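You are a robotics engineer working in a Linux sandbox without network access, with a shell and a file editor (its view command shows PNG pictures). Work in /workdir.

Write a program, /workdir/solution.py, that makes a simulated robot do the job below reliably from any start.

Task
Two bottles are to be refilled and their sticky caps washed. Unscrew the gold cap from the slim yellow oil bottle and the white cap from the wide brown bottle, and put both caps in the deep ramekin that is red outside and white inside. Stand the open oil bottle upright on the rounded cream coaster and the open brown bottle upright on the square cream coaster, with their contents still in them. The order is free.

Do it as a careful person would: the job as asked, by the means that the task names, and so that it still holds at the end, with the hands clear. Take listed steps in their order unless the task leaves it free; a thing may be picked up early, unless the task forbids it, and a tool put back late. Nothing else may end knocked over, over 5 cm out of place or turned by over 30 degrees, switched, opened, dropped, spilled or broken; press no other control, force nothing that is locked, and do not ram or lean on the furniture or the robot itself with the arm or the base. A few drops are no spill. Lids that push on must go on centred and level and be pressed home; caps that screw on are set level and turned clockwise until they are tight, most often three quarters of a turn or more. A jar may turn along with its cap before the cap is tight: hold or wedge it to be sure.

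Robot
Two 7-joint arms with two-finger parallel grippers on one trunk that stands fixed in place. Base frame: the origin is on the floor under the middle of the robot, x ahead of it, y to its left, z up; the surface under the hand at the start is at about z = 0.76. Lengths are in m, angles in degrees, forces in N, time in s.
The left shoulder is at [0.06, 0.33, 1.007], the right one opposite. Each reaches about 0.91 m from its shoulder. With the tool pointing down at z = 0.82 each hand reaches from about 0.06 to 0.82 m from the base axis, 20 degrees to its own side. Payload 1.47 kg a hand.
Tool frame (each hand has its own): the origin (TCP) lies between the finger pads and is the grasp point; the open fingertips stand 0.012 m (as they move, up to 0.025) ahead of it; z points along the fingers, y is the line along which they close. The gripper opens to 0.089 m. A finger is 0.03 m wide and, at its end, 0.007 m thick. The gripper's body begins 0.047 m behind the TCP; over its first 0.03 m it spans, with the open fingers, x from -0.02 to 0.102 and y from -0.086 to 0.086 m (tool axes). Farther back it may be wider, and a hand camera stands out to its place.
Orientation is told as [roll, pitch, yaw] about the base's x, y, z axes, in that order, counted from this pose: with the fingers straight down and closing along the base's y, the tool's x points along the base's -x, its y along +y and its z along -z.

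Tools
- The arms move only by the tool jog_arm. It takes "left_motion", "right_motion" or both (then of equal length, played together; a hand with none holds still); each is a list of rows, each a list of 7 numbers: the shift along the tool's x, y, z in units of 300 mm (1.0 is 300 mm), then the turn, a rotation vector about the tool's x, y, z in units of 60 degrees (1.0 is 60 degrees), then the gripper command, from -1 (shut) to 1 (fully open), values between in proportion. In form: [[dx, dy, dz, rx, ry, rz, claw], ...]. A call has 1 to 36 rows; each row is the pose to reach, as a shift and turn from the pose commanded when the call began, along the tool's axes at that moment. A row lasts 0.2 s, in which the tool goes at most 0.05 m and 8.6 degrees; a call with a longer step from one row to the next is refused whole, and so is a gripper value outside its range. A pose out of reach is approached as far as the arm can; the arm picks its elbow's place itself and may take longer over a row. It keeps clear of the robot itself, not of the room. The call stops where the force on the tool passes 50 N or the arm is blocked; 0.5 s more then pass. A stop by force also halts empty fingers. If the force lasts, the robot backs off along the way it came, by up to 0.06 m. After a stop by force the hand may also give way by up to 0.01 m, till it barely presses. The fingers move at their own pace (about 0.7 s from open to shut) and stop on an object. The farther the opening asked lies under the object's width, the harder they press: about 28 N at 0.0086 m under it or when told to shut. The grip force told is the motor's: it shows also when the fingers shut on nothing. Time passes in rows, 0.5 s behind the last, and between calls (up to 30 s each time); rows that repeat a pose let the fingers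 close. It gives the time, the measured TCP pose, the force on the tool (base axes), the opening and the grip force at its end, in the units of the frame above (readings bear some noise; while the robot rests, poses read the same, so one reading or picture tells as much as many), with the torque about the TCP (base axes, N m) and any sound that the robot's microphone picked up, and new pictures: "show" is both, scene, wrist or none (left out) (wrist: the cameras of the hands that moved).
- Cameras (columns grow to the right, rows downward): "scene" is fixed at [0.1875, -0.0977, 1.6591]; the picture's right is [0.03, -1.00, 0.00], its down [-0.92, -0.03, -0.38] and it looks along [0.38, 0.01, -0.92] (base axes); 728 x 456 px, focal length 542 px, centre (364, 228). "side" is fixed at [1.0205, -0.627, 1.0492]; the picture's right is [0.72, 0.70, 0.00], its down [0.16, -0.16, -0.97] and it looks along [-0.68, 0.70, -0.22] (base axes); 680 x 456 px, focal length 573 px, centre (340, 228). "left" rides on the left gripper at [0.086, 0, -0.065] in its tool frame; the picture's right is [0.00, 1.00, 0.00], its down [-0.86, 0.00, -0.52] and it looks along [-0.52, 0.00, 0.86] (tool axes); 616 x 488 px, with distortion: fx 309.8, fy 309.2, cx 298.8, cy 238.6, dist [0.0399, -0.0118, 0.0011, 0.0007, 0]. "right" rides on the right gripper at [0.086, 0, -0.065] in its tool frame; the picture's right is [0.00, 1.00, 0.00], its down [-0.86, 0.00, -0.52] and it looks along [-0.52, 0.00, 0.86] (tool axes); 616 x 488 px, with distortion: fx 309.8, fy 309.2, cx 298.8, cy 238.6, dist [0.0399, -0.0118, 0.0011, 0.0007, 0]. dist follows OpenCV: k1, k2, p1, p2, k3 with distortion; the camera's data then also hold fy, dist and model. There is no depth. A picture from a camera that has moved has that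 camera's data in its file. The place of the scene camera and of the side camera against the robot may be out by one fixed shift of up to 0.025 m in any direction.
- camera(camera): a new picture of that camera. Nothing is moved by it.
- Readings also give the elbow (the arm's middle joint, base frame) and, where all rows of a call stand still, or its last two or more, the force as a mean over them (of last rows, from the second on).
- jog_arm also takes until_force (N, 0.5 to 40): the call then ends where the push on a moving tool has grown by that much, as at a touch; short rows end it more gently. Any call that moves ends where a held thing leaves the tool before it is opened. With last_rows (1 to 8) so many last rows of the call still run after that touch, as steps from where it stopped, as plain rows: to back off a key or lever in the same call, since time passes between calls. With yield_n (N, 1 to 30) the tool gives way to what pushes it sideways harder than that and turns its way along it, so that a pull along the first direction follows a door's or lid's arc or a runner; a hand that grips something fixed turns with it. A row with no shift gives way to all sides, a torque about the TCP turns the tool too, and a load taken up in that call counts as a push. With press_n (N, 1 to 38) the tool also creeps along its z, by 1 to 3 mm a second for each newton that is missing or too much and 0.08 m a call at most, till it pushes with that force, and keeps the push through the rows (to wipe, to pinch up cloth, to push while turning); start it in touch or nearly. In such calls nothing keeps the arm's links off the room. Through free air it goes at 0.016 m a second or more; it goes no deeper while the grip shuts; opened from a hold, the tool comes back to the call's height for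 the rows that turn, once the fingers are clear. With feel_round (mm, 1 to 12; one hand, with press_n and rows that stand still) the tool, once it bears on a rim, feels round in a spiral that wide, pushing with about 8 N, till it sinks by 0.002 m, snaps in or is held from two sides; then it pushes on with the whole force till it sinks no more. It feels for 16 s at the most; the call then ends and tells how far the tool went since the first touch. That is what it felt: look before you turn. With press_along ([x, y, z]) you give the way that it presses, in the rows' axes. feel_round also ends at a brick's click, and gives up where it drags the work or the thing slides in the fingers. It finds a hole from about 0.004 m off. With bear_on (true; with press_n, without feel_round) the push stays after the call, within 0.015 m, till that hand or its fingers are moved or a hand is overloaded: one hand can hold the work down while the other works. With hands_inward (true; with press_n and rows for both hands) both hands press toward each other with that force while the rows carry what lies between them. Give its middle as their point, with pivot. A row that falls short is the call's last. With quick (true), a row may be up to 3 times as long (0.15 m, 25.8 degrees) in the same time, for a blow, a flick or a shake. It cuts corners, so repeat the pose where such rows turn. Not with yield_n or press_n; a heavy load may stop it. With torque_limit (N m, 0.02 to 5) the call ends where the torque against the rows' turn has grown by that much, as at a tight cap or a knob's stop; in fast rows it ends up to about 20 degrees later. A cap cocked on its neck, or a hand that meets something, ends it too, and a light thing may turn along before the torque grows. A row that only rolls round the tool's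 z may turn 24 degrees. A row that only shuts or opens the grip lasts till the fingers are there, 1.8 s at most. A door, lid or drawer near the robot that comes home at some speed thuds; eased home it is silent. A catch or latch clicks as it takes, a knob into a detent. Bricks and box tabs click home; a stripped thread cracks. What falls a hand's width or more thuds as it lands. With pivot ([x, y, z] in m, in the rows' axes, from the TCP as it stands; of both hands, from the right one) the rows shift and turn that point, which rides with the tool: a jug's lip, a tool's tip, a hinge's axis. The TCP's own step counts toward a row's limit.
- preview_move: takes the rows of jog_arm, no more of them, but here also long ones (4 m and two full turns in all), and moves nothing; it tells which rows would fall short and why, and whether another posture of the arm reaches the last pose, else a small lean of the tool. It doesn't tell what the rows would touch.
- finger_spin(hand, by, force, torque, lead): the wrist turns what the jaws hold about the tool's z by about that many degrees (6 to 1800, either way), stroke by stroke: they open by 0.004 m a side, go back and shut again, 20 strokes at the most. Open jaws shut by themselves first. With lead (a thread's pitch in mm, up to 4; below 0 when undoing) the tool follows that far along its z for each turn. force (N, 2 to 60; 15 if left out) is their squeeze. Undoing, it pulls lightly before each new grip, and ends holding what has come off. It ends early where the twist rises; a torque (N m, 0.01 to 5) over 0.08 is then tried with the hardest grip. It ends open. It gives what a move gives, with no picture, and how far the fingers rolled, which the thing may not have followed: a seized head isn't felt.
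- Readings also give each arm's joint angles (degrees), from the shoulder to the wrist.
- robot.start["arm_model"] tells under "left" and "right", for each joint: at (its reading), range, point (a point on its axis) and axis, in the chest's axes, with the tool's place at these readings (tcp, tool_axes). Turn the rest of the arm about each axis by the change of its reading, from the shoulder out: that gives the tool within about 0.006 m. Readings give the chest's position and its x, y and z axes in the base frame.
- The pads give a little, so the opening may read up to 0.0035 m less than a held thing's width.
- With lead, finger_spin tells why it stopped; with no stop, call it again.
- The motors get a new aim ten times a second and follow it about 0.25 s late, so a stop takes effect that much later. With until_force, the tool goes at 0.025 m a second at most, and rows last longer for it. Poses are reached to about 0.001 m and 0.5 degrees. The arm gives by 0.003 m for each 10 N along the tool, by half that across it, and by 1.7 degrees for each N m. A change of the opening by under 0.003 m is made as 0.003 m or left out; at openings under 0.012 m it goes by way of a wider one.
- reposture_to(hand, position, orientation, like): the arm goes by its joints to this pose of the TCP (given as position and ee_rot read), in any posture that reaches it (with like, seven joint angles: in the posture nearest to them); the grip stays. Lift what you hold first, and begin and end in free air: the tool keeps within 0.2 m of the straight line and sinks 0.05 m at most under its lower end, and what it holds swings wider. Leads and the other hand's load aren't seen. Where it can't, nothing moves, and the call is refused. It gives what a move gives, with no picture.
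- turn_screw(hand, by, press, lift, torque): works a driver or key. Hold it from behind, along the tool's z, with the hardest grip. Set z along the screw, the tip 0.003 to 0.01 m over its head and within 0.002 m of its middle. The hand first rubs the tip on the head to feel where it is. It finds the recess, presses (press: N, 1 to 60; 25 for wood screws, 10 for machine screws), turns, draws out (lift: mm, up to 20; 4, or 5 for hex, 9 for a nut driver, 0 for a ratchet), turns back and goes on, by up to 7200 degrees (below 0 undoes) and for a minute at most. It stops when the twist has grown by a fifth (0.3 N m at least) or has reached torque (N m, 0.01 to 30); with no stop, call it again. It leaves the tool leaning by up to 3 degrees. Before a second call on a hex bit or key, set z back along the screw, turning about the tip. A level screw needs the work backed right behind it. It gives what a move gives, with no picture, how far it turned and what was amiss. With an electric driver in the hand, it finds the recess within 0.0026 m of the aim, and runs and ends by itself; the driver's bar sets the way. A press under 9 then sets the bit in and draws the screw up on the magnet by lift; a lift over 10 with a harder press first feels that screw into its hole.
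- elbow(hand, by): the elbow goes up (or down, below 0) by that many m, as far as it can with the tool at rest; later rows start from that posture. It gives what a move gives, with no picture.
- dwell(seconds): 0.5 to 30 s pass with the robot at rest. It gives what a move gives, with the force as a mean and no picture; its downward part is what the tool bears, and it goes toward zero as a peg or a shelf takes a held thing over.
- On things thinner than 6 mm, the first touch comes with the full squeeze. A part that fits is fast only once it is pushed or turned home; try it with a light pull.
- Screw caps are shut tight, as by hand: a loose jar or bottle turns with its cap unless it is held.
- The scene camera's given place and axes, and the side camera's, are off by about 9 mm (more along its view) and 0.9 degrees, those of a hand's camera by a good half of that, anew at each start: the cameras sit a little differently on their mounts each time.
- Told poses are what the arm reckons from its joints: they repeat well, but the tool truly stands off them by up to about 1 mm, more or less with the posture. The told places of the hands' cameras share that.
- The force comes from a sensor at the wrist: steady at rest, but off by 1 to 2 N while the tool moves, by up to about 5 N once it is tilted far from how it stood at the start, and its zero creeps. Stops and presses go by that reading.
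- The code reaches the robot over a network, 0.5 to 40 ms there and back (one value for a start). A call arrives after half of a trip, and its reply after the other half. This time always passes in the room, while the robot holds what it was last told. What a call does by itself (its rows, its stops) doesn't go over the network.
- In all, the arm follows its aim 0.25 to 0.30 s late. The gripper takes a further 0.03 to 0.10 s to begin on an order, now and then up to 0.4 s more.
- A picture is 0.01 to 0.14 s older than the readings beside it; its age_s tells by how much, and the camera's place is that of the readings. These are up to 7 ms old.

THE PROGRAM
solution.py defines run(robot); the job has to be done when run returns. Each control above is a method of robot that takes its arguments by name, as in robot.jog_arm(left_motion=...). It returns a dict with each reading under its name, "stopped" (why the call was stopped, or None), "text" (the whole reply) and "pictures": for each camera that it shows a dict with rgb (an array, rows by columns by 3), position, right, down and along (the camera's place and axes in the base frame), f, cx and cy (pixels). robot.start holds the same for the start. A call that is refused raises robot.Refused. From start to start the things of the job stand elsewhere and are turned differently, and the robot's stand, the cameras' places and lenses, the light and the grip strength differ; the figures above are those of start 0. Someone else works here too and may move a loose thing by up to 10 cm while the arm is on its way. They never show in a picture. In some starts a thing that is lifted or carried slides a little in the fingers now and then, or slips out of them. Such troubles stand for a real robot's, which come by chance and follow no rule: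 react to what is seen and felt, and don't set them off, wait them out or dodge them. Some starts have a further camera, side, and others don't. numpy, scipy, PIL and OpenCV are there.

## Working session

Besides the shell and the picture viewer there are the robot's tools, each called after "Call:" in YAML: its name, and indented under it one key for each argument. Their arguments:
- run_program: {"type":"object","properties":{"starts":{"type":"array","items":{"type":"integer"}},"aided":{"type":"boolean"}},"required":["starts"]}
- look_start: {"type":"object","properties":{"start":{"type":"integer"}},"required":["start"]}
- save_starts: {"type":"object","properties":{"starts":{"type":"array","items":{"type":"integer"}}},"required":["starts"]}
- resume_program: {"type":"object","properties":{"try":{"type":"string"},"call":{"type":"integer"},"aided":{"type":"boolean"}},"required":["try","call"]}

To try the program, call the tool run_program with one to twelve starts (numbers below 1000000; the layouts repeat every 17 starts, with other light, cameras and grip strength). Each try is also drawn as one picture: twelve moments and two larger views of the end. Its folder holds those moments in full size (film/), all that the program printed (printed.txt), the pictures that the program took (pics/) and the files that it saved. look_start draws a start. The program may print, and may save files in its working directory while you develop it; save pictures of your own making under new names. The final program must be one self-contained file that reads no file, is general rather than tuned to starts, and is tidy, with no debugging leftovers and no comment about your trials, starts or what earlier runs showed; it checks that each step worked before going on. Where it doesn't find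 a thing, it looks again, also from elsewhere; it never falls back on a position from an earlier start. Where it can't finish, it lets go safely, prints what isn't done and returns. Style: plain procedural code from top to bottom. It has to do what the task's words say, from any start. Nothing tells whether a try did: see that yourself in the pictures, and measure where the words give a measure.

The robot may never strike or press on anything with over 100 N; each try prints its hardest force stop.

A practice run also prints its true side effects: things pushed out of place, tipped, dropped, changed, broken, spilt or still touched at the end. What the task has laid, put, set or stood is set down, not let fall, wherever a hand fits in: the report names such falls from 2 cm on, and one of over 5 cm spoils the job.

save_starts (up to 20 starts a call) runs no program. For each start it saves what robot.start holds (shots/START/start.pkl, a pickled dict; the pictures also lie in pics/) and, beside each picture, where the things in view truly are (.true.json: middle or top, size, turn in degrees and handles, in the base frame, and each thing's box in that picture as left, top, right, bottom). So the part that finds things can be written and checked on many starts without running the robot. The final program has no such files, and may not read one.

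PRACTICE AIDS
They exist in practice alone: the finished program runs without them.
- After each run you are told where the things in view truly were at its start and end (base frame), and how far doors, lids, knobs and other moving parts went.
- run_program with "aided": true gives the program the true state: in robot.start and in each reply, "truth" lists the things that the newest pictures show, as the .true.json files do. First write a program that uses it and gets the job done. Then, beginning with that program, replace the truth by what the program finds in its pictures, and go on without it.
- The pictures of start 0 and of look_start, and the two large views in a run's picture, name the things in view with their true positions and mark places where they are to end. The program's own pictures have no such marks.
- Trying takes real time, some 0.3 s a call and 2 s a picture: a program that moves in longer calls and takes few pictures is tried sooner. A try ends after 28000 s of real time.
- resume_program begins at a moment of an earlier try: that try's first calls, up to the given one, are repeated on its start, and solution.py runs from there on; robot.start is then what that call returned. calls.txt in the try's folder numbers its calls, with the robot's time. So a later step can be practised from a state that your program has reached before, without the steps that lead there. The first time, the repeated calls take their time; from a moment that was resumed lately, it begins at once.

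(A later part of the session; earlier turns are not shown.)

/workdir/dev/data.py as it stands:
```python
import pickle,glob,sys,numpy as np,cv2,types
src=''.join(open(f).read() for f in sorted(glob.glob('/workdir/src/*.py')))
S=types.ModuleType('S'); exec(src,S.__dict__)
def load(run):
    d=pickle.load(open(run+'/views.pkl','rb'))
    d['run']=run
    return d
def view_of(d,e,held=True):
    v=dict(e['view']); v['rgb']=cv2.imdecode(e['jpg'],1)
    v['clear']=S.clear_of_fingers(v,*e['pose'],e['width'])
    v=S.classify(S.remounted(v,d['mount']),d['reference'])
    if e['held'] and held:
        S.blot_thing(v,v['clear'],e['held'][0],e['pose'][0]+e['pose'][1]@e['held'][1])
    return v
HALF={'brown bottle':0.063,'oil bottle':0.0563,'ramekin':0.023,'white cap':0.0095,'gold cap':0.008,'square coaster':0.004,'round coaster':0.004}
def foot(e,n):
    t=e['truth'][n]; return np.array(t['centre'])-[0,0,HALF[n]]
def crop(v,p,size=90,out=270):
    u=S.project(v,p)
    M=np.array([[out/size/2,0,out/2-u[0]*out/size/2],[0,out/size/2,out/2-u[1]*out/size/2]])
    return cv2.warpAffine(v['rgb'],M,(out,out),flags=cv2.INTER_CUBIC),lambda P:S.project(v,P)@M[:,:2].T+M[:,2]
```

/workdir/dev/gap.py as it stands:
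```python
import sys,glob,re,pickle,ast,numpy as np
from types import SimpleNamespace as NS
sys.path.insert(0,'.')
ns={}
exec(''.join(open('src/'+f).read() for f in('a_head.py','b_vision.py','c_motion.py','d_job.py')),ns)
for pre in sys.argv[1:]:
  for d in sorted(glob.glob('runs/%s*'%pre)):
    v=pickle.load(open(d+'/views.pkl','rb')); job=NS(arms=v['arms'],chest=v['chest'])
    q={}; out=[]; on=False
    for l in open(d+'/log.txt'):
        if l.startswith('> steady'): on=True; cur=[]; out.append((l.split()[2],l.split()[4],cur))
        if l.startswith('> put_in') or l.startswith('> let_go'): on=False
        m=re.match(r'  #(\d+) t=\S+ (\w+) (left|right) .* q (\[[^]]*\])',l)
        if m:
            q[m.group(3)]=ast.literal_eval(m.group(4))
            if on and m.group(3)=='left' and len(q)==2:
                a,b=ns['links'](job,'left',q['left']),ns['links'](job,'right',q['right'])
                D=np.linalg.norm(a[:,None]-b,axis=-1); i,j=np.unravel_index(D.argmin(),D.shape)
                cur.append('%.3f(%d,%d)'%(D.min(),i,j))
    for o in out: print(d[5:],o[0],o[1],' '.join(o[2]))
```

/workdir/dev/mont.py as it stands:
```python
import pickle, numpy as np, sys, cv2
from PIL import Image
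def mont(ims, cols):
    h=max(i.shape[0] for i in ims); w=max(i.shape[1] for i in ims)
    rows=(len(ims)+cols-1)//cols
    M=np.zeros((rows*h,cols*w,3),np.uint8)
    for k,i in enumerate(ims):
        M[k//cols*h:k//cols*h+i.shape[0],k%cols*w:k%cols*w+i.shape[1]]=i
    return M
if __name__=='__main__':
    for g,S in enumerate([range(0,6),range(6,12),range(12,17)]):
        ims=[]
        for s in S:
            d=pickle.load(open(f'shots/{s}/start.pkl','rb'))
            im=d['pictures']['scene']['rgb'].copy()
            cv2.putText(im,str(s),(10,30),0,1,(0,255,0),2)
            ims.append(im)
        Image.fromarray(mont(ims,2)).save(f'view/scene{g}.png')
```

Call:
run_program:
  starts: [62,63,64,65,66,67,73]
  aided: true

```text
start 62: the program ran to its end; ended at 388 s after 204 calls; force stops 0; side effects: none; picture: runs/017_start62/film.png
truly, at the start (base frame, m): oil bottle middle [0.622, -0.003, 0.816], turned 68.0 degrees; lid middle [0.622, -0.003, 0.868], turned 68.0 degrees; ramekin middle [0.686, -0.099, 0.783], turned -173.0 degrees; vitamin bottle middle [0.715, 0.026, 0.823], turned -170.0 degrees; lid middle [0.715, 0.026, 0.88], turned -170.0 degrees; round clay coaster middle [0.416, -0.185, 0.764], turned -115.0 degrees; square clay coaster middle [0.555, -0.383, 0.764], turned -130.0 degrees; used paper towel middle [0.434, 0.221, 0.77], its own corners [[0.39, 0.283, 0.769], [0.452, 0.145, 0.768], [0.479, 0.159, 0.771], [0.417, 0.297, 0.771]], 90% lying open; used paper towel middle [0.444, 0.197, 0.765], its own corners [[0.396, 0.227, 0.763], [0.442, 0.14, 0.765], [0.492, 0.166, 0.763], [0.447, 0.254, 0.764]], 100% lying open; wheel head middle [0.508, 0.346, 0.841], turned -90.0 degrees; wheel speed dial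 middle [0.512, 0.281, 0.799], turned to 0.0 degrees (shut 0.0, open 180.0); vase shaping guide middle [0.466, 0.267, 0.767], turned -90.0 degrees; splash pan middle [0.508, 0.346, 0.827], turned -79.0 degrees; clear plastic film middle [0.488, 0.001, 0.773], its own corners [[0.404, 0.071, 0.76], [0.391, -0.049, 0.76], [0.572, -0.069, 0.76], [0.586, 0.048, 0.76]], 99% lying open; cardboard box middle [0.526, 0.286, 0.801], turned -71.0 degrees; bowl shaping guide middle [0.481, 0.281, 0.767], turned -90.0 degrees
truly, at the end (base frame, m): oil bottle middle [0.417, -0.185, 0.824], turned 59.0 degrees; lid middle [0.683, -0.099, 0.795], turned 83.0 degrees; ramekin middle [0.685, -0.099, 0.783], turned -173.0 degrees; vitamin bottle middle [0.556, -0.384, 0.831], turned 155.0 degrees; lid middle [0.686, -0.098, 0.777], turned 125.0 degrees; round clay coaster middle [0.416, -0.185, 0.764], turned -115.0 degrees; square clay coaster middle [0.555, -0.383, 0.764], turned -130.0 degrees; wheel head middle [0.508, 0.346, 0.841], turned -90.0 degrees; splash pan middle [0.508, 0.346, 0.827], turned -79.0 degrees; orange paint pot lid middle [0.539, 0.636, 0.927], turned to -0.0 degrees (shut 0.0, open 150.0); orange paint pot middle [0.539, 0.635, 0.917], turned -90.0 degrees; power station handle middle [0.593, 0.62, 0.964], turned to 80.0 degrees (shut 0.0, open 90.0); small paintbrush middle [0.563, 0.621, 0.91], turned 3.0 degrees; smeared foil scrap middle [0.391, 0.329, 0.764], its own corners [[0.369, 0.357, 0.763], [0.375, 0.297, 0.763], [0.413, 0.301, 0.763], [0.407, 0.361, 0.763]], 100% lying open; mini pottery wheel middle [0.508, 0.346, 0.796], turned -79.0 degrees; clay comb middle [0.44, 0.344, 0.764], turned -90.0 degrees
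truly, parts that move: wheel speed dial turns from 0 (shut) to 180 (open) degrees: 0 at the start, 0 to 0 on the way, 0 at the end; orange paint pot lid turns from 0 (shut) to 150 (open) degrees: -0 at the start, -0 to -0 on the way, -0 at the end; power station handle turns from 0 (shut) to 90 (open) degrees: 80 at the start, 80 to 80 on the way, 80 at the end

start 63: the program ran to its end; ended at 371 s after 203 calls; force stops 0; side effects: none; picture: runs/017_start63/film.png
truly, at the start (base frame, m): oil bottle middle [0.594, 0.078, 0.816], turned -83.0 degrees; lid middle [0.594, 0.078, 0.868], turned -83.0 degrees; ramekin middle [0.526, -0.125, 0.783], turned 3.0 degrees; vitamin bottle middle [0.686, 0.081, 0.823], turned 85.0 degrees; lid middle [0.686, 0.081, 0.88], turned 85.0 degrees; round clay coaster middle [0.607, -0.297, 0.764], turned 82.0 degrees; square clay coaster middle [0.789, -0.247, 0.764], turned 7.0 degrees; clear plastic film middle [0.438, 0.051, 0.773], its own corners [[0.354, 0.121, 0.76], [0.341, 0.001, 0.76], [0.522, -0.019, 0.76], [0.536, 0.098, 0.76]], 99% lying open; used paper towel middle [0.394, 0.247, 0.765], its own corners [[0.346, 0.277, 0.763], [0.392, 0.19, 0.765], [0.442, 0.216, 0.763], [0.397, 0.304, 0.764]], 100% lying open; clear parts tray middle [0.436, 0.045, 0.769], turned -90.0 degrees; wheel speed dial middle [0.462, 0.331, 0.799], turned to 0.0 degrees (shut 0.0, open 180.0); used paper towel middle [0.384, 0.271, 0.77], its own corners [[0.34, 0.333, 0.769], [0.402, 0.195, 0.768], [0.429, 0.209, 0.771], [0.367, 0.347, 0.771]], 90% lying open; clay mould tube middle [0.571, 0.245, 0.784], turned -90.0 degrees; instruction leaflet middle [0.427, 0.039, 0.76], its own corners [[0.338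, 0.097, 0.76], [0.358, -0.041, 0.76], [0.516, -0.018, 0.76], [0.496, 0.12, 0.76]], 100% lying open; wheel head middle [0.458, 0.396, 0.841], turned -90.0 degrees; cardboard box middle [0.476, 0.336, 0.801], turned -71.0 degrees
truly, at the end (base frame, m): oil bottle middle [0.607, -0.295, 0.824], turned -117.0 degrees; lid middle [0.525, -0.124, 0.795], turned -149.0 degrees; ramekin middle [0.526, -0.124, 0.783], turned 4.0 degrees; vitamin bottle middle [0.79, -0.249, 0.831], turned 59.0 degrees; lid middle [0.527, -0.123, 0.777], turned 72.0 degrees; round clay coaster middle [0.607, -0.297, 0.764], turned 82.0 degrees; square clay coaster middle [0.789, -0.247, 0.764], turned 7.0 degrees; wheel head middle [0.458, 0.396, 0.841], turned -90.0 degrees; splash pan middle [0.458, 0.396, 0.827], turned -79.0 degrees; mini pottery wheel middle [0.458, 0.396, 0.796], turned -79.0 degrees; wheel speed dial middle [0.462, 0.331, 0.799], turned to 0.0 degrees (shut 0.0, open 180.0); smeared foil scrap middle [0.341, 0.379, 0.764], its own corners [[0.319, 0.407, 0.763], [0.325, 0.347, 0.763], [0.363, 0.351, 0.763], [0.357, 0.411, 0.763]], 100% lying open; clay comb middle [0.39, 0.394, 0.764], turned -90.0 degrees; power station handle middle [0.543, 0.67, 0.964], turned to 80.0 degrees (shut 0.0, open 90.0); cardboard box middle [0.476, 0.336, 0.801], turned -71.0 degrees; small paintbrush middle [0.513, 0.671, 0.91], turned 3.0 degrees
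truly, parts that move: wheel speed dial turns from 0 (shut) to 180 (open) degrees: 0 at the start, 0 to 0 on the way, 0 at the end; power station handle turns from 0 (shut) to 90 (open) degrees: 80 at the start, 80 to 80 on the way, 80 at the end; tea light carton lid turns from 0 (shut) to 170 (open) degrees: -0 at the start, -0 to -0 on the way, -0 at the end

start 64: the program ran to its end; ended at 364 s after 193 calls; force stops 0; side effects: none; picture: runs/017_start64/film.png
truly, at the start (base frame, m): oil bottle middle [0.587, 0.117, 0.816], turned 74.0 degrees; lid middle [0.587, 0.117, 0.868], turned 74.0 degrees; ramekin middle [0.525, -0.022, 0.783], turned 171.0 degrees; vitamin bottle middle [0.733, -0.065, 0.823], turned -170.0 degrees; lid middle [0.733, -0.065, 0.88], turned -170.0 degrees; round clay coaster middle [0.484, -0.295, 0.764], turned -87.0 degrees; square clay coaster middle [0.627, -0.17, 0.764], turned 28.0 degrees; power station handle middle [0.543, 0.72, 0.964], turned to 80.0 degrees (shut 0.0, open 90.0); orange paint pot lid middle [0.489, 0.736, 0.927], turned to -0.0 degrees (shut 0.0, open 150.0); orange paint pot middle [0.489, 0.735, 0.917], turned -90.0 degrees; blue paint pot lid middle [0.521, 0.746, 0.927], turned to -0.0 degrees (shut 0.0, open 150.0); small paintbrush middle [0.513, 0.721, 0.91], turned 3.0 degrees; blue paint pot middle [0.521, 0.745, 0.917], turned -90.0 degrees; yellow paint pot lid middle [0.553, 0.756, 0.927], turned to -0.0 degrees (shut 0.0, open 150.0); power station light key middle [0.443, 0.666, 0.867], slid to -0.0 (shut 0.0, open 0.002); power station AC key middle [0.445, 0.692, 0.867], slid to -0.0 (shut 0.0, open 0.002)
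truly, at the end (base frame, m): oil bottle middle [0.485, -0.294, 0.824], turned 38.0 degrees; lid middle [0.528, -0.023, 0.795], turned 71.0 degrees; ramekin middle [0.527, -0.022, 0.783], turned 171.0 degrees; vitamin bottle middle [0.627, -0.172, 0.831], turned -177.0 degrees; lid middle [0.528, -0.022, 0.777], turned 126.0 degrees; round clay coaster middle [0.484, -0.296, 0.764], turned -87.0 degrees; square clay coaster middle [0.627, -0.17, 0.764], turned 28.0 degrees; wheel head middle [0.458, 0.446, 0.841], turned -90.0 degrees; splash pan middle [0.458, 0.446, 0.827], turned -79.0 degrees; wheel speed dial middle [0.462, 0.381, 0.799], turned to 0.0 degrees (shut 0.0, open 180.0); mini pottery wheel middle [0.458, 0.446, 0.796], turned -79.0 degrees; smeared foil scrap middle [0.341, 0.429, 0.764], its own corners [[0.319, 0.457, 0.763], [0.325, 0.397, 0.763], [0.363, 0.401, 0.763], [0.357, 0.461, 0.763]], 100% lying open; clay comb middle [0.39, 0.444, 0.764], turned -90.0 degrees; cardboard box middle [0.476, 0.386, 0.801], turned -71.0 degrees; vase shaping guide middle [0.416, 0.367, 0.767], turned -90.0 degrees; used paper towel middle [0.385, 0.321, 0.77], its own corners [[0.34, 0.383, 0.769], [0.402, 0.245, 0.768], [0.429, 0.259, 0.771], [0.367, 0.397, 0.771]], 90% lying open
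truly, parts that move: power station handle turns from 0 (shut) to 90 (open) degrees: 80 at the start, 80 to 80 on the way, 80 at the end; orange paint pot lid turns from 0 (shut) to 150 (open) degrees: -0 at the start, -0 to -0 on the way, -0 at the end; blue paint pot lid turns from 0 (shut) to 150 (open) degrees: -0 at the start, -0 to -0 on the way, -0 at the end; yellow paint pot lid turns from 0 (shut) to 150 (open) degrees: -0 at the start, -0 to -0 on the way, -0 at the end; power station light key slides from 0 (shut) to 2 (open) mm: -0 at the start, -0 to -0 on the way, -0 at the end; power station AC key slides from 0 (shut) to 2 (open) mm: -0 at the start, -0 to -0 on the way, -0 at the end; wheel speed dial turns from 0 (shut) to 180 (open) degrees: 0 at the start, 0 to 0 on the way, 0 at the end; tea light carton lid turns from 0 (shut) to 170 (open) degrees: -0 at the start, -0 to -0 on the way, -0 at the end

start 65: the program ran to its end; ended at 384 s after 204 calls; force stops 0; side effects: none; picture: runs/017_start65/film.png
truly, at the start (base frame, m): oil bottle middle [0.519, 0.203, 0.816], turned -91.0 degrees; lid middle [0.519, 0.203, 0.868], turned -91.0 degrees; ramekin middle [0.528, 0.114, 0.783], turned 95.0 degrees; vitamin bottle middle [0.671, -0.038, 0.823], turned -110.0 degrees; lid middle [0.671, -0.038, 0.88], turned -110.0 degrees; round clay coaster middle [0.313, -0.158, 0.764], turned 158.0 degrees; square clay coaster middle [0.671, -0.169, 0.764], turned -143.0 degrees; clear plastic film middle [0.338, 0.151, 0.773], its own corners [[0.254, 0.221, 0.76], [0.241, 0.101, 0.76], [0.422, 0.081, 0.76], [0.436, 0.198, 0.76]], 99% lying open; clear parts tray middle [0.336, 0.145, 0.769], turned -90.0 degrees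; instruction leaflet middle [0.327, 0.139, 0.76], its own corners [[0.238, 0.197, 0.76], [0.258, 0.059, 0.76], [0.416, 0.082, 0.76], [0.396, 0.22, 0.76]], 100% lying open; clay mould tube middle [0.471, 0.345, 0.784], turned -90.0 degrees; used paper towel middle [0.294, 0.347, 0.765], its own corners [[0.246, 0.377, 0.763], [0.292, 0.29, 0.765], [0.342, 0.316, 0.763], [0.297, 0.404, 0.764]], 100% lying open; used paper towel middle [0.285, 0.371, 0.77], its own corners [[0.24, 0.433, 0.769], [0.302, 0.295, 0.768], [0.329, 0.309, 0.771], [0.267, 0.447, 0.771]], 90% lying open; wheel speed dial middle [0.362, 0.431, 0.799], turned to 0.0 degrees (shut 0.0, open 180.0); torn foil strip middle [0.544, 0.412, 0.832], turned -90.0 degrees; wheel head middle [0.358, 0.496, 0.841], turned -90.0 degrees
truly, at the end (base frame, m): oil bottle middle [0.314, -0.157, 0.824], turned -106.0 degrees; lid middle [0.525, 0.114, 0.795], turned -70.0 degrees; ramekin middle [0.527, 0.114, 0.783], turned 96.0 degrees; vitamin bottle middle [0.673, -0.169, 0.831], turned -120.0 degrees; lid middle [0.526, 0.113, 0.777], turned 98.0 degrees; round clay coaster middle [0.313, -0.158, 0.764], turned 158.0 degrees; square clay coaster middle [0.671, -0.169, 0.764], turned -143.0 degrees; wheel head middle [0.358, 0.496, 0.841], turned -90.0 degrees; splash pan middle [0.358, 0.496, 0.827], turned -79.0 degrees; wheel speed dial middle [0.362, 0.431, 0.799], turned to 0.0 degrees (shut 0.0, open 180.0); cardboard box middle [0.376, 0.436, 0.801], turned -71.0 degrees; mini pottery wheel middle [0.358, 0.496, 0.796], turned -79.0 degrees; clay lump middle [0.521, 0.523, 0.86]; clay press cap middle [0.546, 0.433, 0.848], turned -71.0 degrees; vase shaping guide middle [0.316, 0.417, 0.767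], turned -90.0 degrees; bowl shaping guide middle [0.331, 0.431, 0.767], turned -90.0 degrees
truly, parts that move: wheel speed dial turns from 0 (shut) to 180 (open) degrees: 0 at the start, 0 to 0 on the way, 0 at the end; tea light carton lid turns from 0 (shut) to 170 (open) degrees: -0 at the start, -0 to -0 on the way, -0 at the end

start 66: the program ran to its end; ended at 396 s after 218 calls; force stops 0; side effects: none; picture: runs/017_start66/film.png
truly, at the start (base frame, m): oil bottle middle [0.582, 0.097, 0.816], turned -85.0 degrees; lid middle [0.582, 0.097, 0.868], turned -85.0 degrees; ramekin middle [0.646, -0.044, 0.783], turned 145.0 degrees; vitamin bottle middle [0.698, 0.082, 0.823], turned -86.0 degrees; lid middle [0.698, 0.082, 0.88], turned -86.0 degrees; round clay coaster middle [0.366, -0.25, 0.764], turned -36.0 degrees; square clay coaster middle [0.808, -0.257, 0.764], turned -149.0 degrees; wheel head middle [0.458, 0.396, 0.841], turned -90.0 degrees; wheel speed dial middle [0.462, 0.331, 0.799], turned to 0.0 degrees (shut 0.0, open 180.0); used paper towel middle [0.384, 0.271, 0.77], its own corners [[0.34, 0.333, 0.769], [0.402, 0.195, 0.768], [0.429, 0.209, 0.771], [0.367, 0.347, 0.771]], 90% lying open; used paper towel middle [0.394, 0.247, 0.765], its own corners [[0.346, 0.277, 0.763], [0.392, 0.19, 0.765], [0.442, 0.216, 0.763], [0.397, 0.304, 0.764]], 100% lying open; splash pan middle [0.458, 0.396, 0.827], turned -79.0 degrees; cardboard box middle [0.476, 0.336, 0.801], turned -71.0 degrees; vase shaping guide middle [0.416, 0.317, 0.767], turned -90.0 degrees; bowl shaping guide middle [0.431, 0.331, 0.767], turned -90.0 degrees; clay mould tube middle [0.571, 0.245, 0.784], turned -90.0 degrees
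truly, at the end (base frame, m): oil bottle middle [0.367, -0.251, 0.824], turned -110.0 degrees; lid middle [0.645, -0.043, 0.795], turned -70.0 degrees; ramekin middle [0.646, -0.044, 0.783], turned 145.0 degrees; vitamin bottle middle [0.807, -0.256, 0.831], turned -113.0 degrees; lid middle [0.646, -0.043, 0.777], turned -149.0 degrees; round clay coaster middle [0.366, -0.25, 0.764], turned -36.0 degrees; square clay coaster middle [0.808, -0.257, 0.764], turned -149.0 degrees; wheel head middle [0.458, 0.396, 0.841], turned -90.0 degrees; splash pan middle [0.458, 0.396, 0.827], turned -79.0 degrees; mini pottery wheel middle [0.458, 0.396, 0.796], turned -79.0 degrees; wheel speed dial middle [0.462, 0.331, 0.799], turned to 0.0 degrees (shut 0.0, open 180.0); smeared foil scrap middle [0.341, 0.379, 0.764], its own corners [[0.319, 0.407, 0.763], [0.325, 0.347, 0.763], [0.363, 0.351, 0.763], [0.357, 0.411, 0.763]], 100% lying open; clay comb middle [0.39, 0.394, 0.764], turned -90.0 degrees; power station handle middle [0.543, 0.67, 0.964], turned to 80.0 degrees (shut 0.0, open 90.0); orange paint pot middle [0.489, 0.685, 0.917], turned -90.0 degrees; cardboard box middle [0.476, 0.336, 0.801], turned -71.0 degrees
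truly, parts that move: wheel speed dial turns from 0 (shut) to 180 (open) degrees: 0 at the start, 0 to 0 on the way, 0 at the end; power station handle turns from 0 (shut) to 90 (open) degrees: 80 at the start, 80 to 80 on the way, 80 at the end; tea light carton lid turns from 0 (shut) to 170 (open) degrees: -0 at the start, -0 to -0 on the way, -0 at the end

start 67: the program ran to its end; ended at 395 s after 217 calls; force stops 0; side effects: none; picture: runs/017_start67/film.png
truly, at the start (base frame, m): oil bottle middle [0.578, 0.063, 0.816], turned 96.0 degrees; lid middle [0.578, 0.063, 0.868], turned 96.0 degrees; ramekin middle [0.596, -0.063, 0.783], turned 84.0 degrees; vitamin bottle middle [0.698, -0.004, 0.823], turned 90.0 degrees; lid middle [0.698, -0.004, 0.88], turned 90.0 degrees; round clay coaster middle [0.401, -0.122, 0.764], turned -100.0 degrees; square clay coaster middle [0.738, -0.311, 0.764], turned -113.0 degrees; used paper towel middle [0.394, 0.247, 0.765], its own corners [[0.346, 0.277, 0.763], [0.392, 0.19, 0.765], [0.442, 0.216, 0.763], [0.397, 0.304, 0.764]], 100% lying open; used paper towel middle [0.384, 0.271, 0.77], its own corners [[0.34, 0.333, 0.769], [0.402, 0.195, 0.768], [0.429, 0.209, 0.771], [0.367, 0.347, 0.771]], 90% lying open; wheel head middle [0.458, 0.396, 0.841], turned -90.0 degrees; wheel speed dial middle [0.462, 0.331, 0.799], turned to 0.0 degrees (shut 0.0, open 180.0); clear plastic film middle [0.438, 0.051, 0.773], its own corners [[0.354, 0.121, 0.76], [0.341, 0.001, 0.76], [0.522, -0.019, 0.76], [0.536, 0.098, 0.76]], 99% lying open; splash pan middle [0.458, 0.396, 0.827], turned -79.0 degrees; clear parts tray middle [0.436, 0.045, 0.769], turned -90.0 degrees; vase shaping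 guide middle [0.416, 0.317, 0.767], turned -90.0 degrees; cardboard box middle [0.476, 0.336, 0.801], turned -71.0 degrees
truly, at the end (base frame, m): oil bottle middle [0.402, -0.122, 0.824], turned 88.0 degrees; lid middle [0.595, -0.065, 0.795], turned 119.0 degrees; ramekin middle [0.596, -0.064, 0.783], turned 84.0 degrees; vitamin bottle middle [0.739, -0.311, 0.831], turned 66.0 degrees; lid middle [0.598, -0.065, 0.777], turned 34.0 degrees; round clay coaster middle [0.401, -0.122, 0.764], turned -100.0 degrees; square clay coaster middle [0.738, -0.311, 0.764], turned -113.0 degrees; wheel head middle [0.458, 0.396, 0.841], turned -90.0 degrees; splash pan middle [0.458, 0.396, 0.827], turned -79.0 degrees; mini pottery wheel middle [0.458, 0.396, 0.796], turned -79.0 degrees; smeared foil scrap middle [0.341, 0.379, 0.764], its own corners [[0.319, 0.407, 0.763], [0.325, 0.347, 0.763], [0.363, 0.351, 0.763], [0.357, 0.411, 0.763]], 100% lying open; wheel speed dial middle [0.462, 0.331, 0.799], turned to 0.0 degrees (shut 0.0, open 180.0); clay comb middle [0.39, 0.394, 0.764], turned -90.0 degrees; power station handle middle [0.543, 0.67, 0.964], turned to 80.0 degrees (shut 0.0, open 90.0); orange paint pot lid middle [0.489, 0.686, 0.927], turned to -0.0 degrees (shut 0.0, open 150.0); orange paint pot middle [0.489, 0.685, 0.917], turned -90.0 degrees
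truly, parts that move: wheel speed dial turns from 0 (shut) to 180 (open) degrees: 0 at the start, 0 to 0 on the way, 0 at the end; power station handle turns from 0 (shut) to 90 (open) degrees: 80 at the start, 80 to 80 on the way, 80 at the end; orange paint pot lid turns from 0 (shut) to 150 (open) degrees: -0 at the start, -0 to -0 on the way, -0 at the end

start 73: the program ran to its end; ended at 396 s after 217 calls; force stops 0; side effects: none; picture: runs/017_start73/film.png
truly, at the start (base frame, m): oil bottle middle [0.582, 0.002, 0.816], turned 165.0 degrees; lid middle [0.582, 0.002, 0.868], turned 165.0 degrees; ramekin middle [0.615, -0.225, 0.783], turned 55.0 degrees; vitamin bottle middle [0.671, 0.022, 0.823], turned 166.0 degrees; lid middle [0.671, 0.022, 0.88], turned 166.0 degrees; round clay coaster middle [0.455, -0.193, 0.764], turned 128.0 degrees; square clay coaster middle [0.756, -0.277, 0.764], turned -135.0 degrees; clear plastic film middle [0.438, 0.001, 0.773], its own corners [[0.354, 0.071, 0.76], [0.341, -0.049, 0.76], [0.522, -0.069, 0.76], [0.536, 0.048, 0.76]], 99% lying open; clear parts tray middle [0.436, -0.005, 0.769], turned -90.0 degrees; used paper towel middle [0.394, 0.197, 0.765], its own corners [[0.346, 0.227, 0.763], [0.392, 0.14, 0.765], [0.442, 0.166, 0.763], [0.397, 0.254, 0.764]], 100% lying open; clay mould tube middle [0.571, 0.195, 0.784], turned -90.0 degrees; instruction leaflet middle [0.427, -0.011, 0.76], its own corners [[0.338, 0.047, 0.76], [0.358, -0.091, 0.76], [0.516, -0.068, 0.76], [0.496, 0.07, 0.76]], 100% lying open; wheel speed dial middle [0.462, 0.281, 0.799], turned to 0.0 degrees (shut 0.0, open 180.0); used paper towel middle [0.384, 0.221, 0.77], its own corners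 [[0.34, 0.283, 0.769], [0.402, 0.145, 0.768], [0.429, 0.159, 0.771], [0.367, 0.297, 0.771]], 90% lying open; cardboard box middle [0.476, 0.286, 0.801], turned -71.0 degrees; wheel head middle [0.458, 0.346, 0.841], turned -90.0 degrees
truly, at the end (base frame, m): oil bottle middle [0.454, -0.192, 0.824], turned 152.0 degrees; lid middle [0.613, -0.225, 0.795], turned 52.0 degrees; ramekin middle [0.614, -0.226, 0.783], turned 55.0 degrees; vitamin bottle middle [0.757, -0.278, 0.831], turned 140.0 degrees; lid middle [0.613, -0.226, 0.777], turned -176.0 degrees; round clay coaster middle [0.455, -0.193, 0.764], turned 128.0 degrees; square clay coaster middle [0.756, -0.277, 0.764], turned -135.0 degrees; wheel head middle [0.458, 0.346, 0.841], turned -90.0 degrees; splash pan middle [0.458, 0.346, 0.827], turned -79.0 degrees; power station handle middle [0.543, 0.62, 0.964], turned to 80.0 degrees (shut 0.0, open 90.0); orange paint pot middle [0.489, 0.635, 0.917], turned -90.0 degrees; small paintbrush middle [0.513, 0.621, 0.91], turned 3.0 degrees; mini pottery wheel middle [0.458, 0.346, 0.796], turned -79.0 degrees; blue paint pot middle [0.521, 0.645, 0.917], turned -90.0 degrees; smeared foil scrap middle [0.341, 0.329, 0.764], its own corners [[0.319, 0.357, 0.763], [0.325, 0.297, 0.763], [0.363, 0.301, 0.763], [0.357, 0.361, 0.763]], 100% lying open; clay comb middle [0.39, 0.344, 0.764], turned -90.0 degrees
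truly, parts that move: wheel speed dial turns from 0 (shut) to 180 (open) degrees: 0 at the start, 0 to 0 on the way, 0 at the end; power station handle turns from 0 (shut) to 90 (open) degrees: 80 at the start, 80 to 80 on the way, 80 at the end; tea light carton lid turns from 0 (shut) to 170 (open) degrees: -0 at the start, -0 to -0 on the way, -0 at the end
```

```bash
cd /workdir; python3 dev/brief.py 017; rm -rf src_v4; cp -r src src_v4; python3 dev/gap.py 017; cat dev/slide.py; python3 dev/slide.py 015 016 017
```

```text
== runs/017_start62 move_b#18 no:squar#30 steady#36 unscre#42 put_in#76 
   #85 MOVED white cap [0.686, -0.099, 0.785] -> [0.686, -0.098, 0.777] tilt 0
 move_b#96 steady#108 unscre#114 put_in#148 move_b#168 no:round#180 no:squar#199 no:round#199
== runs/017_start63 move_b#18 steady#30 unscre#36 put_in#70 
   #79 MOVED white cap [0.527, -0.123, 0.788] -> [0.527, -0.123, 0.777] tilt 0
 move_b#90 no:squar#102 move_b#109 no:round#121 steady#126 unscre#132 put_in#166 no:squar#198 no:round#198
== runs/017_start64 move_b#18 no:squar#30 steady#35 unscre#41 put_in#75 [roomiest_roll -30#75] 
   #84 MOVED white cap [0.526, -0.022, 0.79] -> [0.526, -0.022, 0.777] tilt 0
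 move_b#95 ERR:round#103(2.3,-3.6) no:round#107 steady#112 ERR:oil#116(0.,-4.1) unscre#118 ERR:oil#120(0.2,-4.2) put_in#152 no:squar#184 no:round#184 no:brown#186 no:brown#190
== runs/017_start65 move_b#18 no:squar#30 steady#35 unscre#41 put_in#75 [roomiest_roll -120#75] 
   #84 MOVED white cap [0.527, 0.113, 0.787] -> [0.526, 0.113, 0.777] tilt 0
 move_b#95 steady#108 unscre#114 put_in#148 move_b#168 no:round#180 no:squar#199 no:round#199
== runs/017_start66 move_b#18 steady#31 unscre#37 put_in#71 
   #80 MOVED white cap [0.647, -0.044, 0.787] -> [0.647, -0.043, 0.777] tilt 0
 move_b#91 no:squar#103 move_b#110 steady#122 unscre#128 put_in#162 move_b#182 no:round#194 no:squar#213 no:round#213
== runs/017_start67 move_b#18 steady#30 unscre#36 put_in#70 
   #79 MOVED white cap [0.597, -0.063, 0.788] -> [0.598, -0.065, 0.777] tilt 0
 move_b#90 no:squar#102 move_b#109 steady#121 unscre#127 put_in#161 move_b#181 no:round#193 no:squar#212 no:round#212
== runs/017_start73 move_b#18 steady#30 unscre#36 put_in#70 [roomiest_roll 90#70] 
   #79 MOVED white cap [0.614, -0.226, 0.788] -> [0.613, -0.226, 0.777] tilt 0
 move_b#90 no:squar#102 move_b#109 steady#121 unscre#127 put_in#161 [roomiest_roll -60#161] move_b#181 no:round#193 no:squar#212 no:round#212
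017_start62 brown -30.22 0.191(23,11) 0.254(23,13) 0.270(23,23) 0.270(23,23) 0.223(23,23) 0.217(23,13) 0.189(23,12) 0.660(0,0)
017_start62 oil -101.3 0.309(23,19) 0.276(23,23) 0.241(20,23) 0.241(20,23) 0.205(21,23) 0.265(23,23) 0.315(23,18) 0.650(2,4)
017_start63 brown -64.63 0.322(23,20) 0.280(23,23) 0.265(20,23) 0.265(20,23) 0.221(22,23) 0.275(23,23) 0.319(23,18) 0.660(0,0)
017_start63 oil -23.8 0.210(23,12) 0.245(23,13) 0.252(21,23) 0.252(21,23) 0.222(22,23) 0.225(23,13) 0.214(23,12) 0.660(0,0)
017_start64 brown -16.32 0.239(23,12) 0.264(23,13) 0.255(17,23) 0.255(17,23) 0.222(19,23) 0.245(23,13) 0.247(23,12) 0.660(0,0)
017_start64 oil -80.7 0.306(23,17) 0.278(23,23) 0.238(18,23) 0.238(18,23) 0.215(20,23) 0.276(23,22) 0.307(23,15) 0.646(3,5)
017_start65 brown -14.33 0.214(23,12) 0.243(23,12) 0.252(18,23) 0.252(18,23) 0.222(20,23) 0.228(23,13) 0.218(23,12) 0.660(0,0)
017_start65 oil -80.23 0.307(23,17) 0.276(23,23) 0.219(15,23) 0.219(15,23) 0.191(18,23) 0.259(23,23) 0.303(23,15) 0.555(2,11)
017_start66 brown -17.69 0.194(23,11) 0.218(23,12) 0.254(23,23) 0.254(23,23) 0.215(23,23) 0.204(23,12) 0.199(23,11) 0.660(0,0)
017_start66 oil -106 0.302(23,17) 0.277(23,23) 0.246(19,23) 0.246(19,23) 0.216(20,23) 0.264(23,23) 0.313(23,17) 0.584(5,7)
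017_start67 brown -23.26 0.202(23,12) 0.234(23,13) 0.252(23,23) 0.261(23,23) 0.216(23,23) 0.223(23,13) 0.205(23,12) 0.660(0,0)
017_start67 oil -97.64 0.310(23,20) 0.269(23,23) 0.237(18,23) 0.226(18,23) 0.205(20,23) 0.263(23,23) 0.316(23,20) 0.632(3,9)
017_start73 brown -11.29 0.211(23,12) 0.231(23,12) 0.257(19,23) 0.259(19,23) 0.216(20,23) 0.205(23,12) 0.208(23,12) 0.659(0,1)
017_start73 oil -42.59 0.210(23,12) 0.243(22,13) 0.226(17,23) 0.226(17,23) 0.205(19,23) 0.231(23,14) 0.219(23,12) 0.640(5,7)
"""offsets of carried things in the tool frame; prints changes > 1.8 mm"""
import sys,glob,re,numpy as np
from scipy.spatial.transform import Rotation as R
for pre in sys.argv[1:]:
  for d in sorted(glob.glob('runs/%s*'%pre)):
    out=[]; last={}; cur=None; held=0
    for l in open(d+'/log.txt'):
        m=re.match(r'  #(\d+) t=(\S+) (\w+) (left|right) (\[.*?\]) (\[.*?\]) w (\S+) (\S+) F',l)
        if m:
            if m[4]=='left': cur=None; continue
            cur=int(m[1]),np.array(eval(m[5])),R.from_euler('xyz',eval(m[6]),degrees=True).as_matrix()@np.diag([-1,1,-1]),float(m[7]),float(m[8])
            if cur[4]<0.5: last={}
            continue
        if l.startswith('  #'): cur=None
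        m=re.match(r' +TRUTH (.*?) \[.*?\] -> (\[.*?\]) tilt (\S+)',l)
        if m and cur and cur[4]>0.5:
            o=cur[2].T@(np.array(eval(m[2]))-cur[1])*1000
            if np.linalg.norm(o)>110: continue
            if m[1] in last:
                if np.linalg.norm(o-last[m[1]])>2.6: out.append('#%d %s %s'%(cur[0],m[1][:5],np.round(o-last[m[1]]).astype(int).tolist())); last[m[1]]=o
            else: last[m[1]]=o
    print(d,' '.join(out[:14]))
runs/015_start51 
runs/015_start52 
runs/015_start53 
runs/015_start54 
runs/016_start55 
runs/016_start56 
runs/016_start57 
runs/016_start58 
runs/016_start59 #72 white [0, 0, -4]
runs/016_start60 
runs/016_start61 
runs/017_start62 
runs/017_start63 
runs/017_start64 #25 brown [2, 0, -2] #102 oil b [1, -2, -2] #102 gold  [1, -2, -2] #157 gold  [1, 1, 2]
runs/017_start65 
runs/017_start66 
runs/017_start67 
runs/017_start73 #163 gold  [0, 0, -3]
```

```bash
cd /workdir && grep -n "cand\|find\|calib" runs/017_start64/log.txt | cut -c1-170; cat dev/show.py; cat dev/raw.py
```

```text
18:< calibrate ([0.0037, 0.0037, 0.0057, -0.0084, -0.0045, 0.0014], 0.76)
19:    cand ramekin 1.00 0.35 [ 0.527 -0.022]
20:    find ramekin 7 True [0.5269, -0.0223] err [ 1.9 -0.3]
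21:    cand brown bottle 0.85 0.39 [ 0.736 -0.065] | 0.51 0.15 [ 0.31  -0.337] | 0.44 0.16 [ 0.562 -0.384] | 0.44 0.15 [ 0.388 -0.383]
22:    find brown bottle 7 True [0.7355, -0.0651] err [ 2.5 -0.1]
23:    cand oil bottle 0.92 0.30 [0.589 0.116]
24:    find oil bottle 7 True [0.5892, 0.1164] err [ 2.2 -0.6]
25:    cand square coaster 0.94 0.55 [ 0.629 -0.171] | 0.55 0.21 [0.392 0.048] | 0.54 0.19 [0.382 0.112]
26:    find square coaster 7 True [0.6294, -0.1708] err [ 2.4 -0.8]
27:    cand round coaster 0.90 0.55 [ 0.487 -0.296]
28:    find round coaster 7 True [0.4869, -0.296] err [ 2.9 -1. ]
35:    cand brown bottle 0.83 0.49 [ 0.735 -0.065] | 0.38 0.18 [ 0.692 -0.114]
36:    find brown bottle 1 True [0.7349, -0.0653] err [ 1.9 -0.3]
45:    cand brown bottle 0.84 0.48 [ 0.735 -0.066] | 0.43 0.20 [ 0.698 -0.119] | 0.25 0.18 [ 0.832 -0.061]
46:    find brown bottle 1 True [0.7352, -0.0655] err [ 2.2 -0.5]
64:    cand square coaster 0.98 0.52 [ 0.628 -0.172]
65:    find square coaster 1 True [0.6283, -0.172] err [ 1.3 -2. ]
77:    cand square coaster 
78:    find square coaster 1 False [0.6283, -0.172] 
91:    cand brown bottle 0.84 0.44 [ 0.63  -0.171] | 0.42 0.21 [ 0.59  -0.082] | 0.47 0.14 [ 0.623 -0.32 ] | 0.38 0.17 [ 0.54  -0.063]
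92:    find brown bottle 1 True [0.6296, -0.1713] err [ 1.6 -1.3]
99:    cand brown bottle 0.98 0.45 [ 0.63  -0.172] | 0.26 0.18 [ 0.668 -0.182] | 0.34 0.24 [ 0.587 -0.25 ] | 0.33 0.14 [ 0.642 -0.312]
100:    find brown bottle 1 True [0.6295, -0.1717] err [ 1.5 -1.7]
107:    cand brown bottle 0.91 0.47 [ 0.628 -0.173]
108:    find brown bottle 1 True [0.6284, -0.1727] err [ 1.4 -0.7]
161:    cand ramekin 0.98 0.36 [ 0.528 -0.022] | 0.28 0.22 [0.561 0.056]
162:    find ramekin 1 True [0.5277, -0.022] err [2.7 0. ]
184:    cand ramekin 1.12 0.36 [ 0.529 -0.022] | 0.29 0.24 [0.562 0.057]
185:    find ramekin 1 True [0.5292, -0.022] err [2.2 0. ]
193:    cand brown bottle 0.73 0.37 [ 0.628 -0.173] | 0.61 0.16 [ 0.635 -0.317] | 0.47 0.17 [ 0.672 -0.286] | 0.48 0.13 [ 0.616 -0.317]
194:    find brown bottle 1 True [0.6284, -0.1728] err [ 1.4 -0.8]
202:    cand oil bottle 0.93 0.31 [0.589 0.118]
203:    find oil bottle 1 True [0.5892, 0.1175] err [2.2 0.5]
212:    cand oil bottle 0.96 0.35 [0.589 0.116]
213:    find oil bottle 1 True [0.5892, 0.1164] err [ 2.2 -0.6]
231:    cand round coaster 0.93 0.44 [ 0.486 -0.299]
232:    find round coaster 1 True [0.4863, -0.2986] err [ 2.3 -3.6]
246:    cand round coaster 0.39 0.28 [ 0.497 -0.298]
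247:    find round coaster 1 False [0.4863, -0.2986] 
260:    cand oil bottle 0.99 0.35 [ 0.486 -0.297]
261:    find oil bottle 1 True [0.486, -0.2967] err [ 2.  -1.7]
268:    cand oil bottle 0.92 0.36 [ 0.484 -0.299]
269:    find oil bottle 1 True [0.484, -0.2991] err [ 0.  -4.1]
276:    cand oil bottle 0.80 0.34 [ 0.485 -0.299]
277:    find oil bottle 1 True [0.4852, -0.2992] err [ 0.2 -4.2]
332:    cand ramekin 1.04 0.35 [ 0.53  -0.022]
333:    find ramekin 1 True [0.53, -0.022] err [3. 0.]
353:    cand ramekin 1.11 0.35 [ 0.529 -0.022] | 0.30 0.21 [0.57  0.053]
354:    find ramekin 1 True [0.5292, -0.022] err [2.2 0. ]
362:    cand oil bottle 0.82 0.32 [ 0.486 -0.296]
363:    find oil bottle 1 True [0.4864, -0.2957] err [ 1.4 -1.7]
380:    cand square coaster 0.44 0.17 [0.39  0.048] | 0.40 0.14 [0.384 0.114] | 0.38 0.13 [0.466 0.052] | 0.28 0.11 [0.407 0.041]
381:    find square coaster 7 False [0.6283, -0.172] 
382:    cand round coaster 
383:    find round coaster 7 False [0.4863, -0.2986] 
388:    cand brown bottle 0.70 0.23 [ 0.629 -0.172] | 0.63 0.17 [ 0.633 -0.317] | 0.48 0.17 [ 0.671 -0.277] | 0.46 0.13 [ 0.613 -0.319]
389:    find brown bottle 1 False [0.6284, -0.1728] 
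392:    cand brown bottle 0.63 0.32 [ 0.628 -0.171] | 0.45 0.18 [ 0.637 -0.147] | 0.64 0.17 [ 0.626 -0.304] | 0.60 0.16 [ 0.602 -0.304]
393:    find brown bottle 1 True [0.6282, -0.1712] err [1.2 0.8]
396:    cand brown bottle 0.73 0.23 [ 0.63  -0.172]
397:    find brown bottle 1 False [0.6282, -0.1712] 
404:    cand oil bottle 0.81 0.31 [ 0.486 -0.296]
405:    find oil bottle 1 True [0.4858, -0.2963] err [ 0.8 -2.3]
"""show.py [name=]run_start:n[w] ... -> view/a.png with candidates' outlines and truth (blue cross)"""
import sys; sys.path.insert(0,'dev')
from data import *
from ev import job_of,NAMES
from mont import mont
from PIL import Image
ims=[]; D={}
args=[a for a in sys.argv[1:] if ':' in a]
for a in sys.argv[1:]:
    if ':' not in a: name=[n for n in NAMES if n.startswith(a)][0]; continue
    r,n=a.rstrip('w').split(':'); r=glob.glob('runs/'+r.replace('_','*start'))[0]
    d=D.get(r) or D.setdefault(r,load(r)); e=[e for e in d['views'] if e['n']==int(n)][0]
    v=view_of(d,e); job=job_of(d,e); f=foot(e,name); shape=S.shape_of(job,name)
    C=sorted(S.candidates(job,name,shape,[v],None if a.endswith('w') else f[:2],0.14),key=lambda c:-c[0]-2*c[1])
    clear=(S.without_others(job,[v],name)[0] if 'cap' in name or 'coaster' in name else v)['clear']
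    im=(v['rgb']*(0.55+0.45*clear[...,None])).astype(np.uint8)
    for k,c in enumerate(C[:2]):
        ft=S.over(c[2],S.level_of(job,name,c[2]))
        for q in S.project(v,ft+S.outline(shape,v['position']-ft,0)[0])[::2]: cv2.circle(im,tuple(int(round(a)) for a in q),1,(0,255,0) if k==0 else (255,0,255),-1)
        cv2.putText(im,'%.2f %.2f e%.0f'%(c[0],c[1],1000*S.distance(c[2],f)),(5,45+22*k),0,.7,(0,255,0),2)
    cv2.drawMarker(im,tuple(int(x) for x in S.project(v,f)),(0,0,255),0,14,2)
    cv2.putText(im,name[:5]+' '+a,(5,22),0,.7,(0,255,0),2)
    ims.append(cv2.resize(im,None,fx=.62,fy=.62,interpolation=cv2.INTER_AREA) if len(args)>4 else im)
Image.fromarray(mont(ims,4 if len(ims)>6 else 3 if len(ims)>4 else 2)).save('view/a.png')
"""raw.py run_start:n ... -> view/a.png raw views with the clear mask dimmed"""
import sys; sys.path.insert(0,'dev')
from data import *
from mont import mont
from PIL import Image
ims=[]; D={}; args=sys.argv[1:]
for a in args:
    r,n=a.split(':'); r=glob.glob('runs/'+r.replace('_','*start'))[0]
    d=D.get(r) or D.setdefault(r,load(r)); e=min(d['views'],key=lambda e:abs(e['n']-int(n)))
    v=view_of(d,e)
    im=(v['rgb']*(0.6+0.4*v['clear'][...,None])).astype(np.uint8)
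    cv2.putText(im,a.split(':')[0]+':%d'%e['n'],(5,22),0,.7,(0,255,0),2)
    ims.append(cv2.resize(im,None,fx=.62,fy=.62,interpolation=cv2.INTER_AREA) if len(args)>4 else im)
Image.fromarray(mont(ims,4 if len(ims)>6 else 3 if len(ims)>4 else 2)).save('view/a.png')
```

```bash
cd /workdir && python3 dev/show.py brown 017_64:186 017_64:190 017_64:188 oil 017_64:120; grep -h "< calibrate" runs/01[5-7]*/log.txt
```

```text
< calibrate ([0.003, -0.0015, -0.0036, 0.0025, 0.0005, -0.0133], 0.7586)
< calibrate ([-0.0043, 0.0022, -0.0104, -0.0001, 0.0042, -0.0013], 0.76)
< calibrate ([-0.0039, -0.0019, 0.0038, -0.0031, -0.0031, 0.0016], 0.76)
< calibrate ([-0.0035, -0.0002, -0.0039, -0.0078, 0.0035, -0.0026], 0.76)
< calibrate ([0.0014, 0.0009, -0.0017, 0.0111, -0.0067, -0.0014], 0.76)
< calibrate ([-0.0003, -0.0025, 0.0004, 0.005, 0.0004, 0.0077], 0.7601)
< calibrate ([0.004, -0.0008, 0.0028, -0.0059, 0.0007, -0.001], 0.76)
< calibrate ([0.0015, 0.0006, -0.0015, -0.0021, -0.0002, -0.0008], 0.76)
< calibrate ([0.0016, -0.0007, -0.0062, -0.0104, 0.0062, 0.0004], 0.76)
< calibrate ([0.0035, 0.0021, 0.006, 0.0034, -0.0002, -0.0039], 0.76)
< calibrate ([-0.0007, 0.0037, -0.0088, -0.0056, -0.0, -0.0042], 0.76)
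< calibrate ([-0.005, -0.0005, -0.0118, 0.0114, 0.0058, -0.0066], 0.76)
< calibrate ([-0.0, -0.0071, 0.001, 0.0058, -0.0068, -0.0082], 0.76)
< calibrate ([0.0037, 0.0037, 0.0057, -0.0084, -0.0045, 0.0014], 0.76)
< calibrate ([0.0039, 0.0002, -0.006, 0.0015, -0.0002, 0.0001], 0.76)
< calibrate ([-0.0008, 0.0001, -0.0045, -0.0092, -0.0009, 0.0087], 0.76)
< calibrate ([-0.0027, -0.0056, -0.0056, -0.0072, 0.0105, -0.01], 0.76)
< calibrate ([-0.001, 0.0041, 0.0011, 0.0081, -0.0033, 0.0033], 0.76)
```

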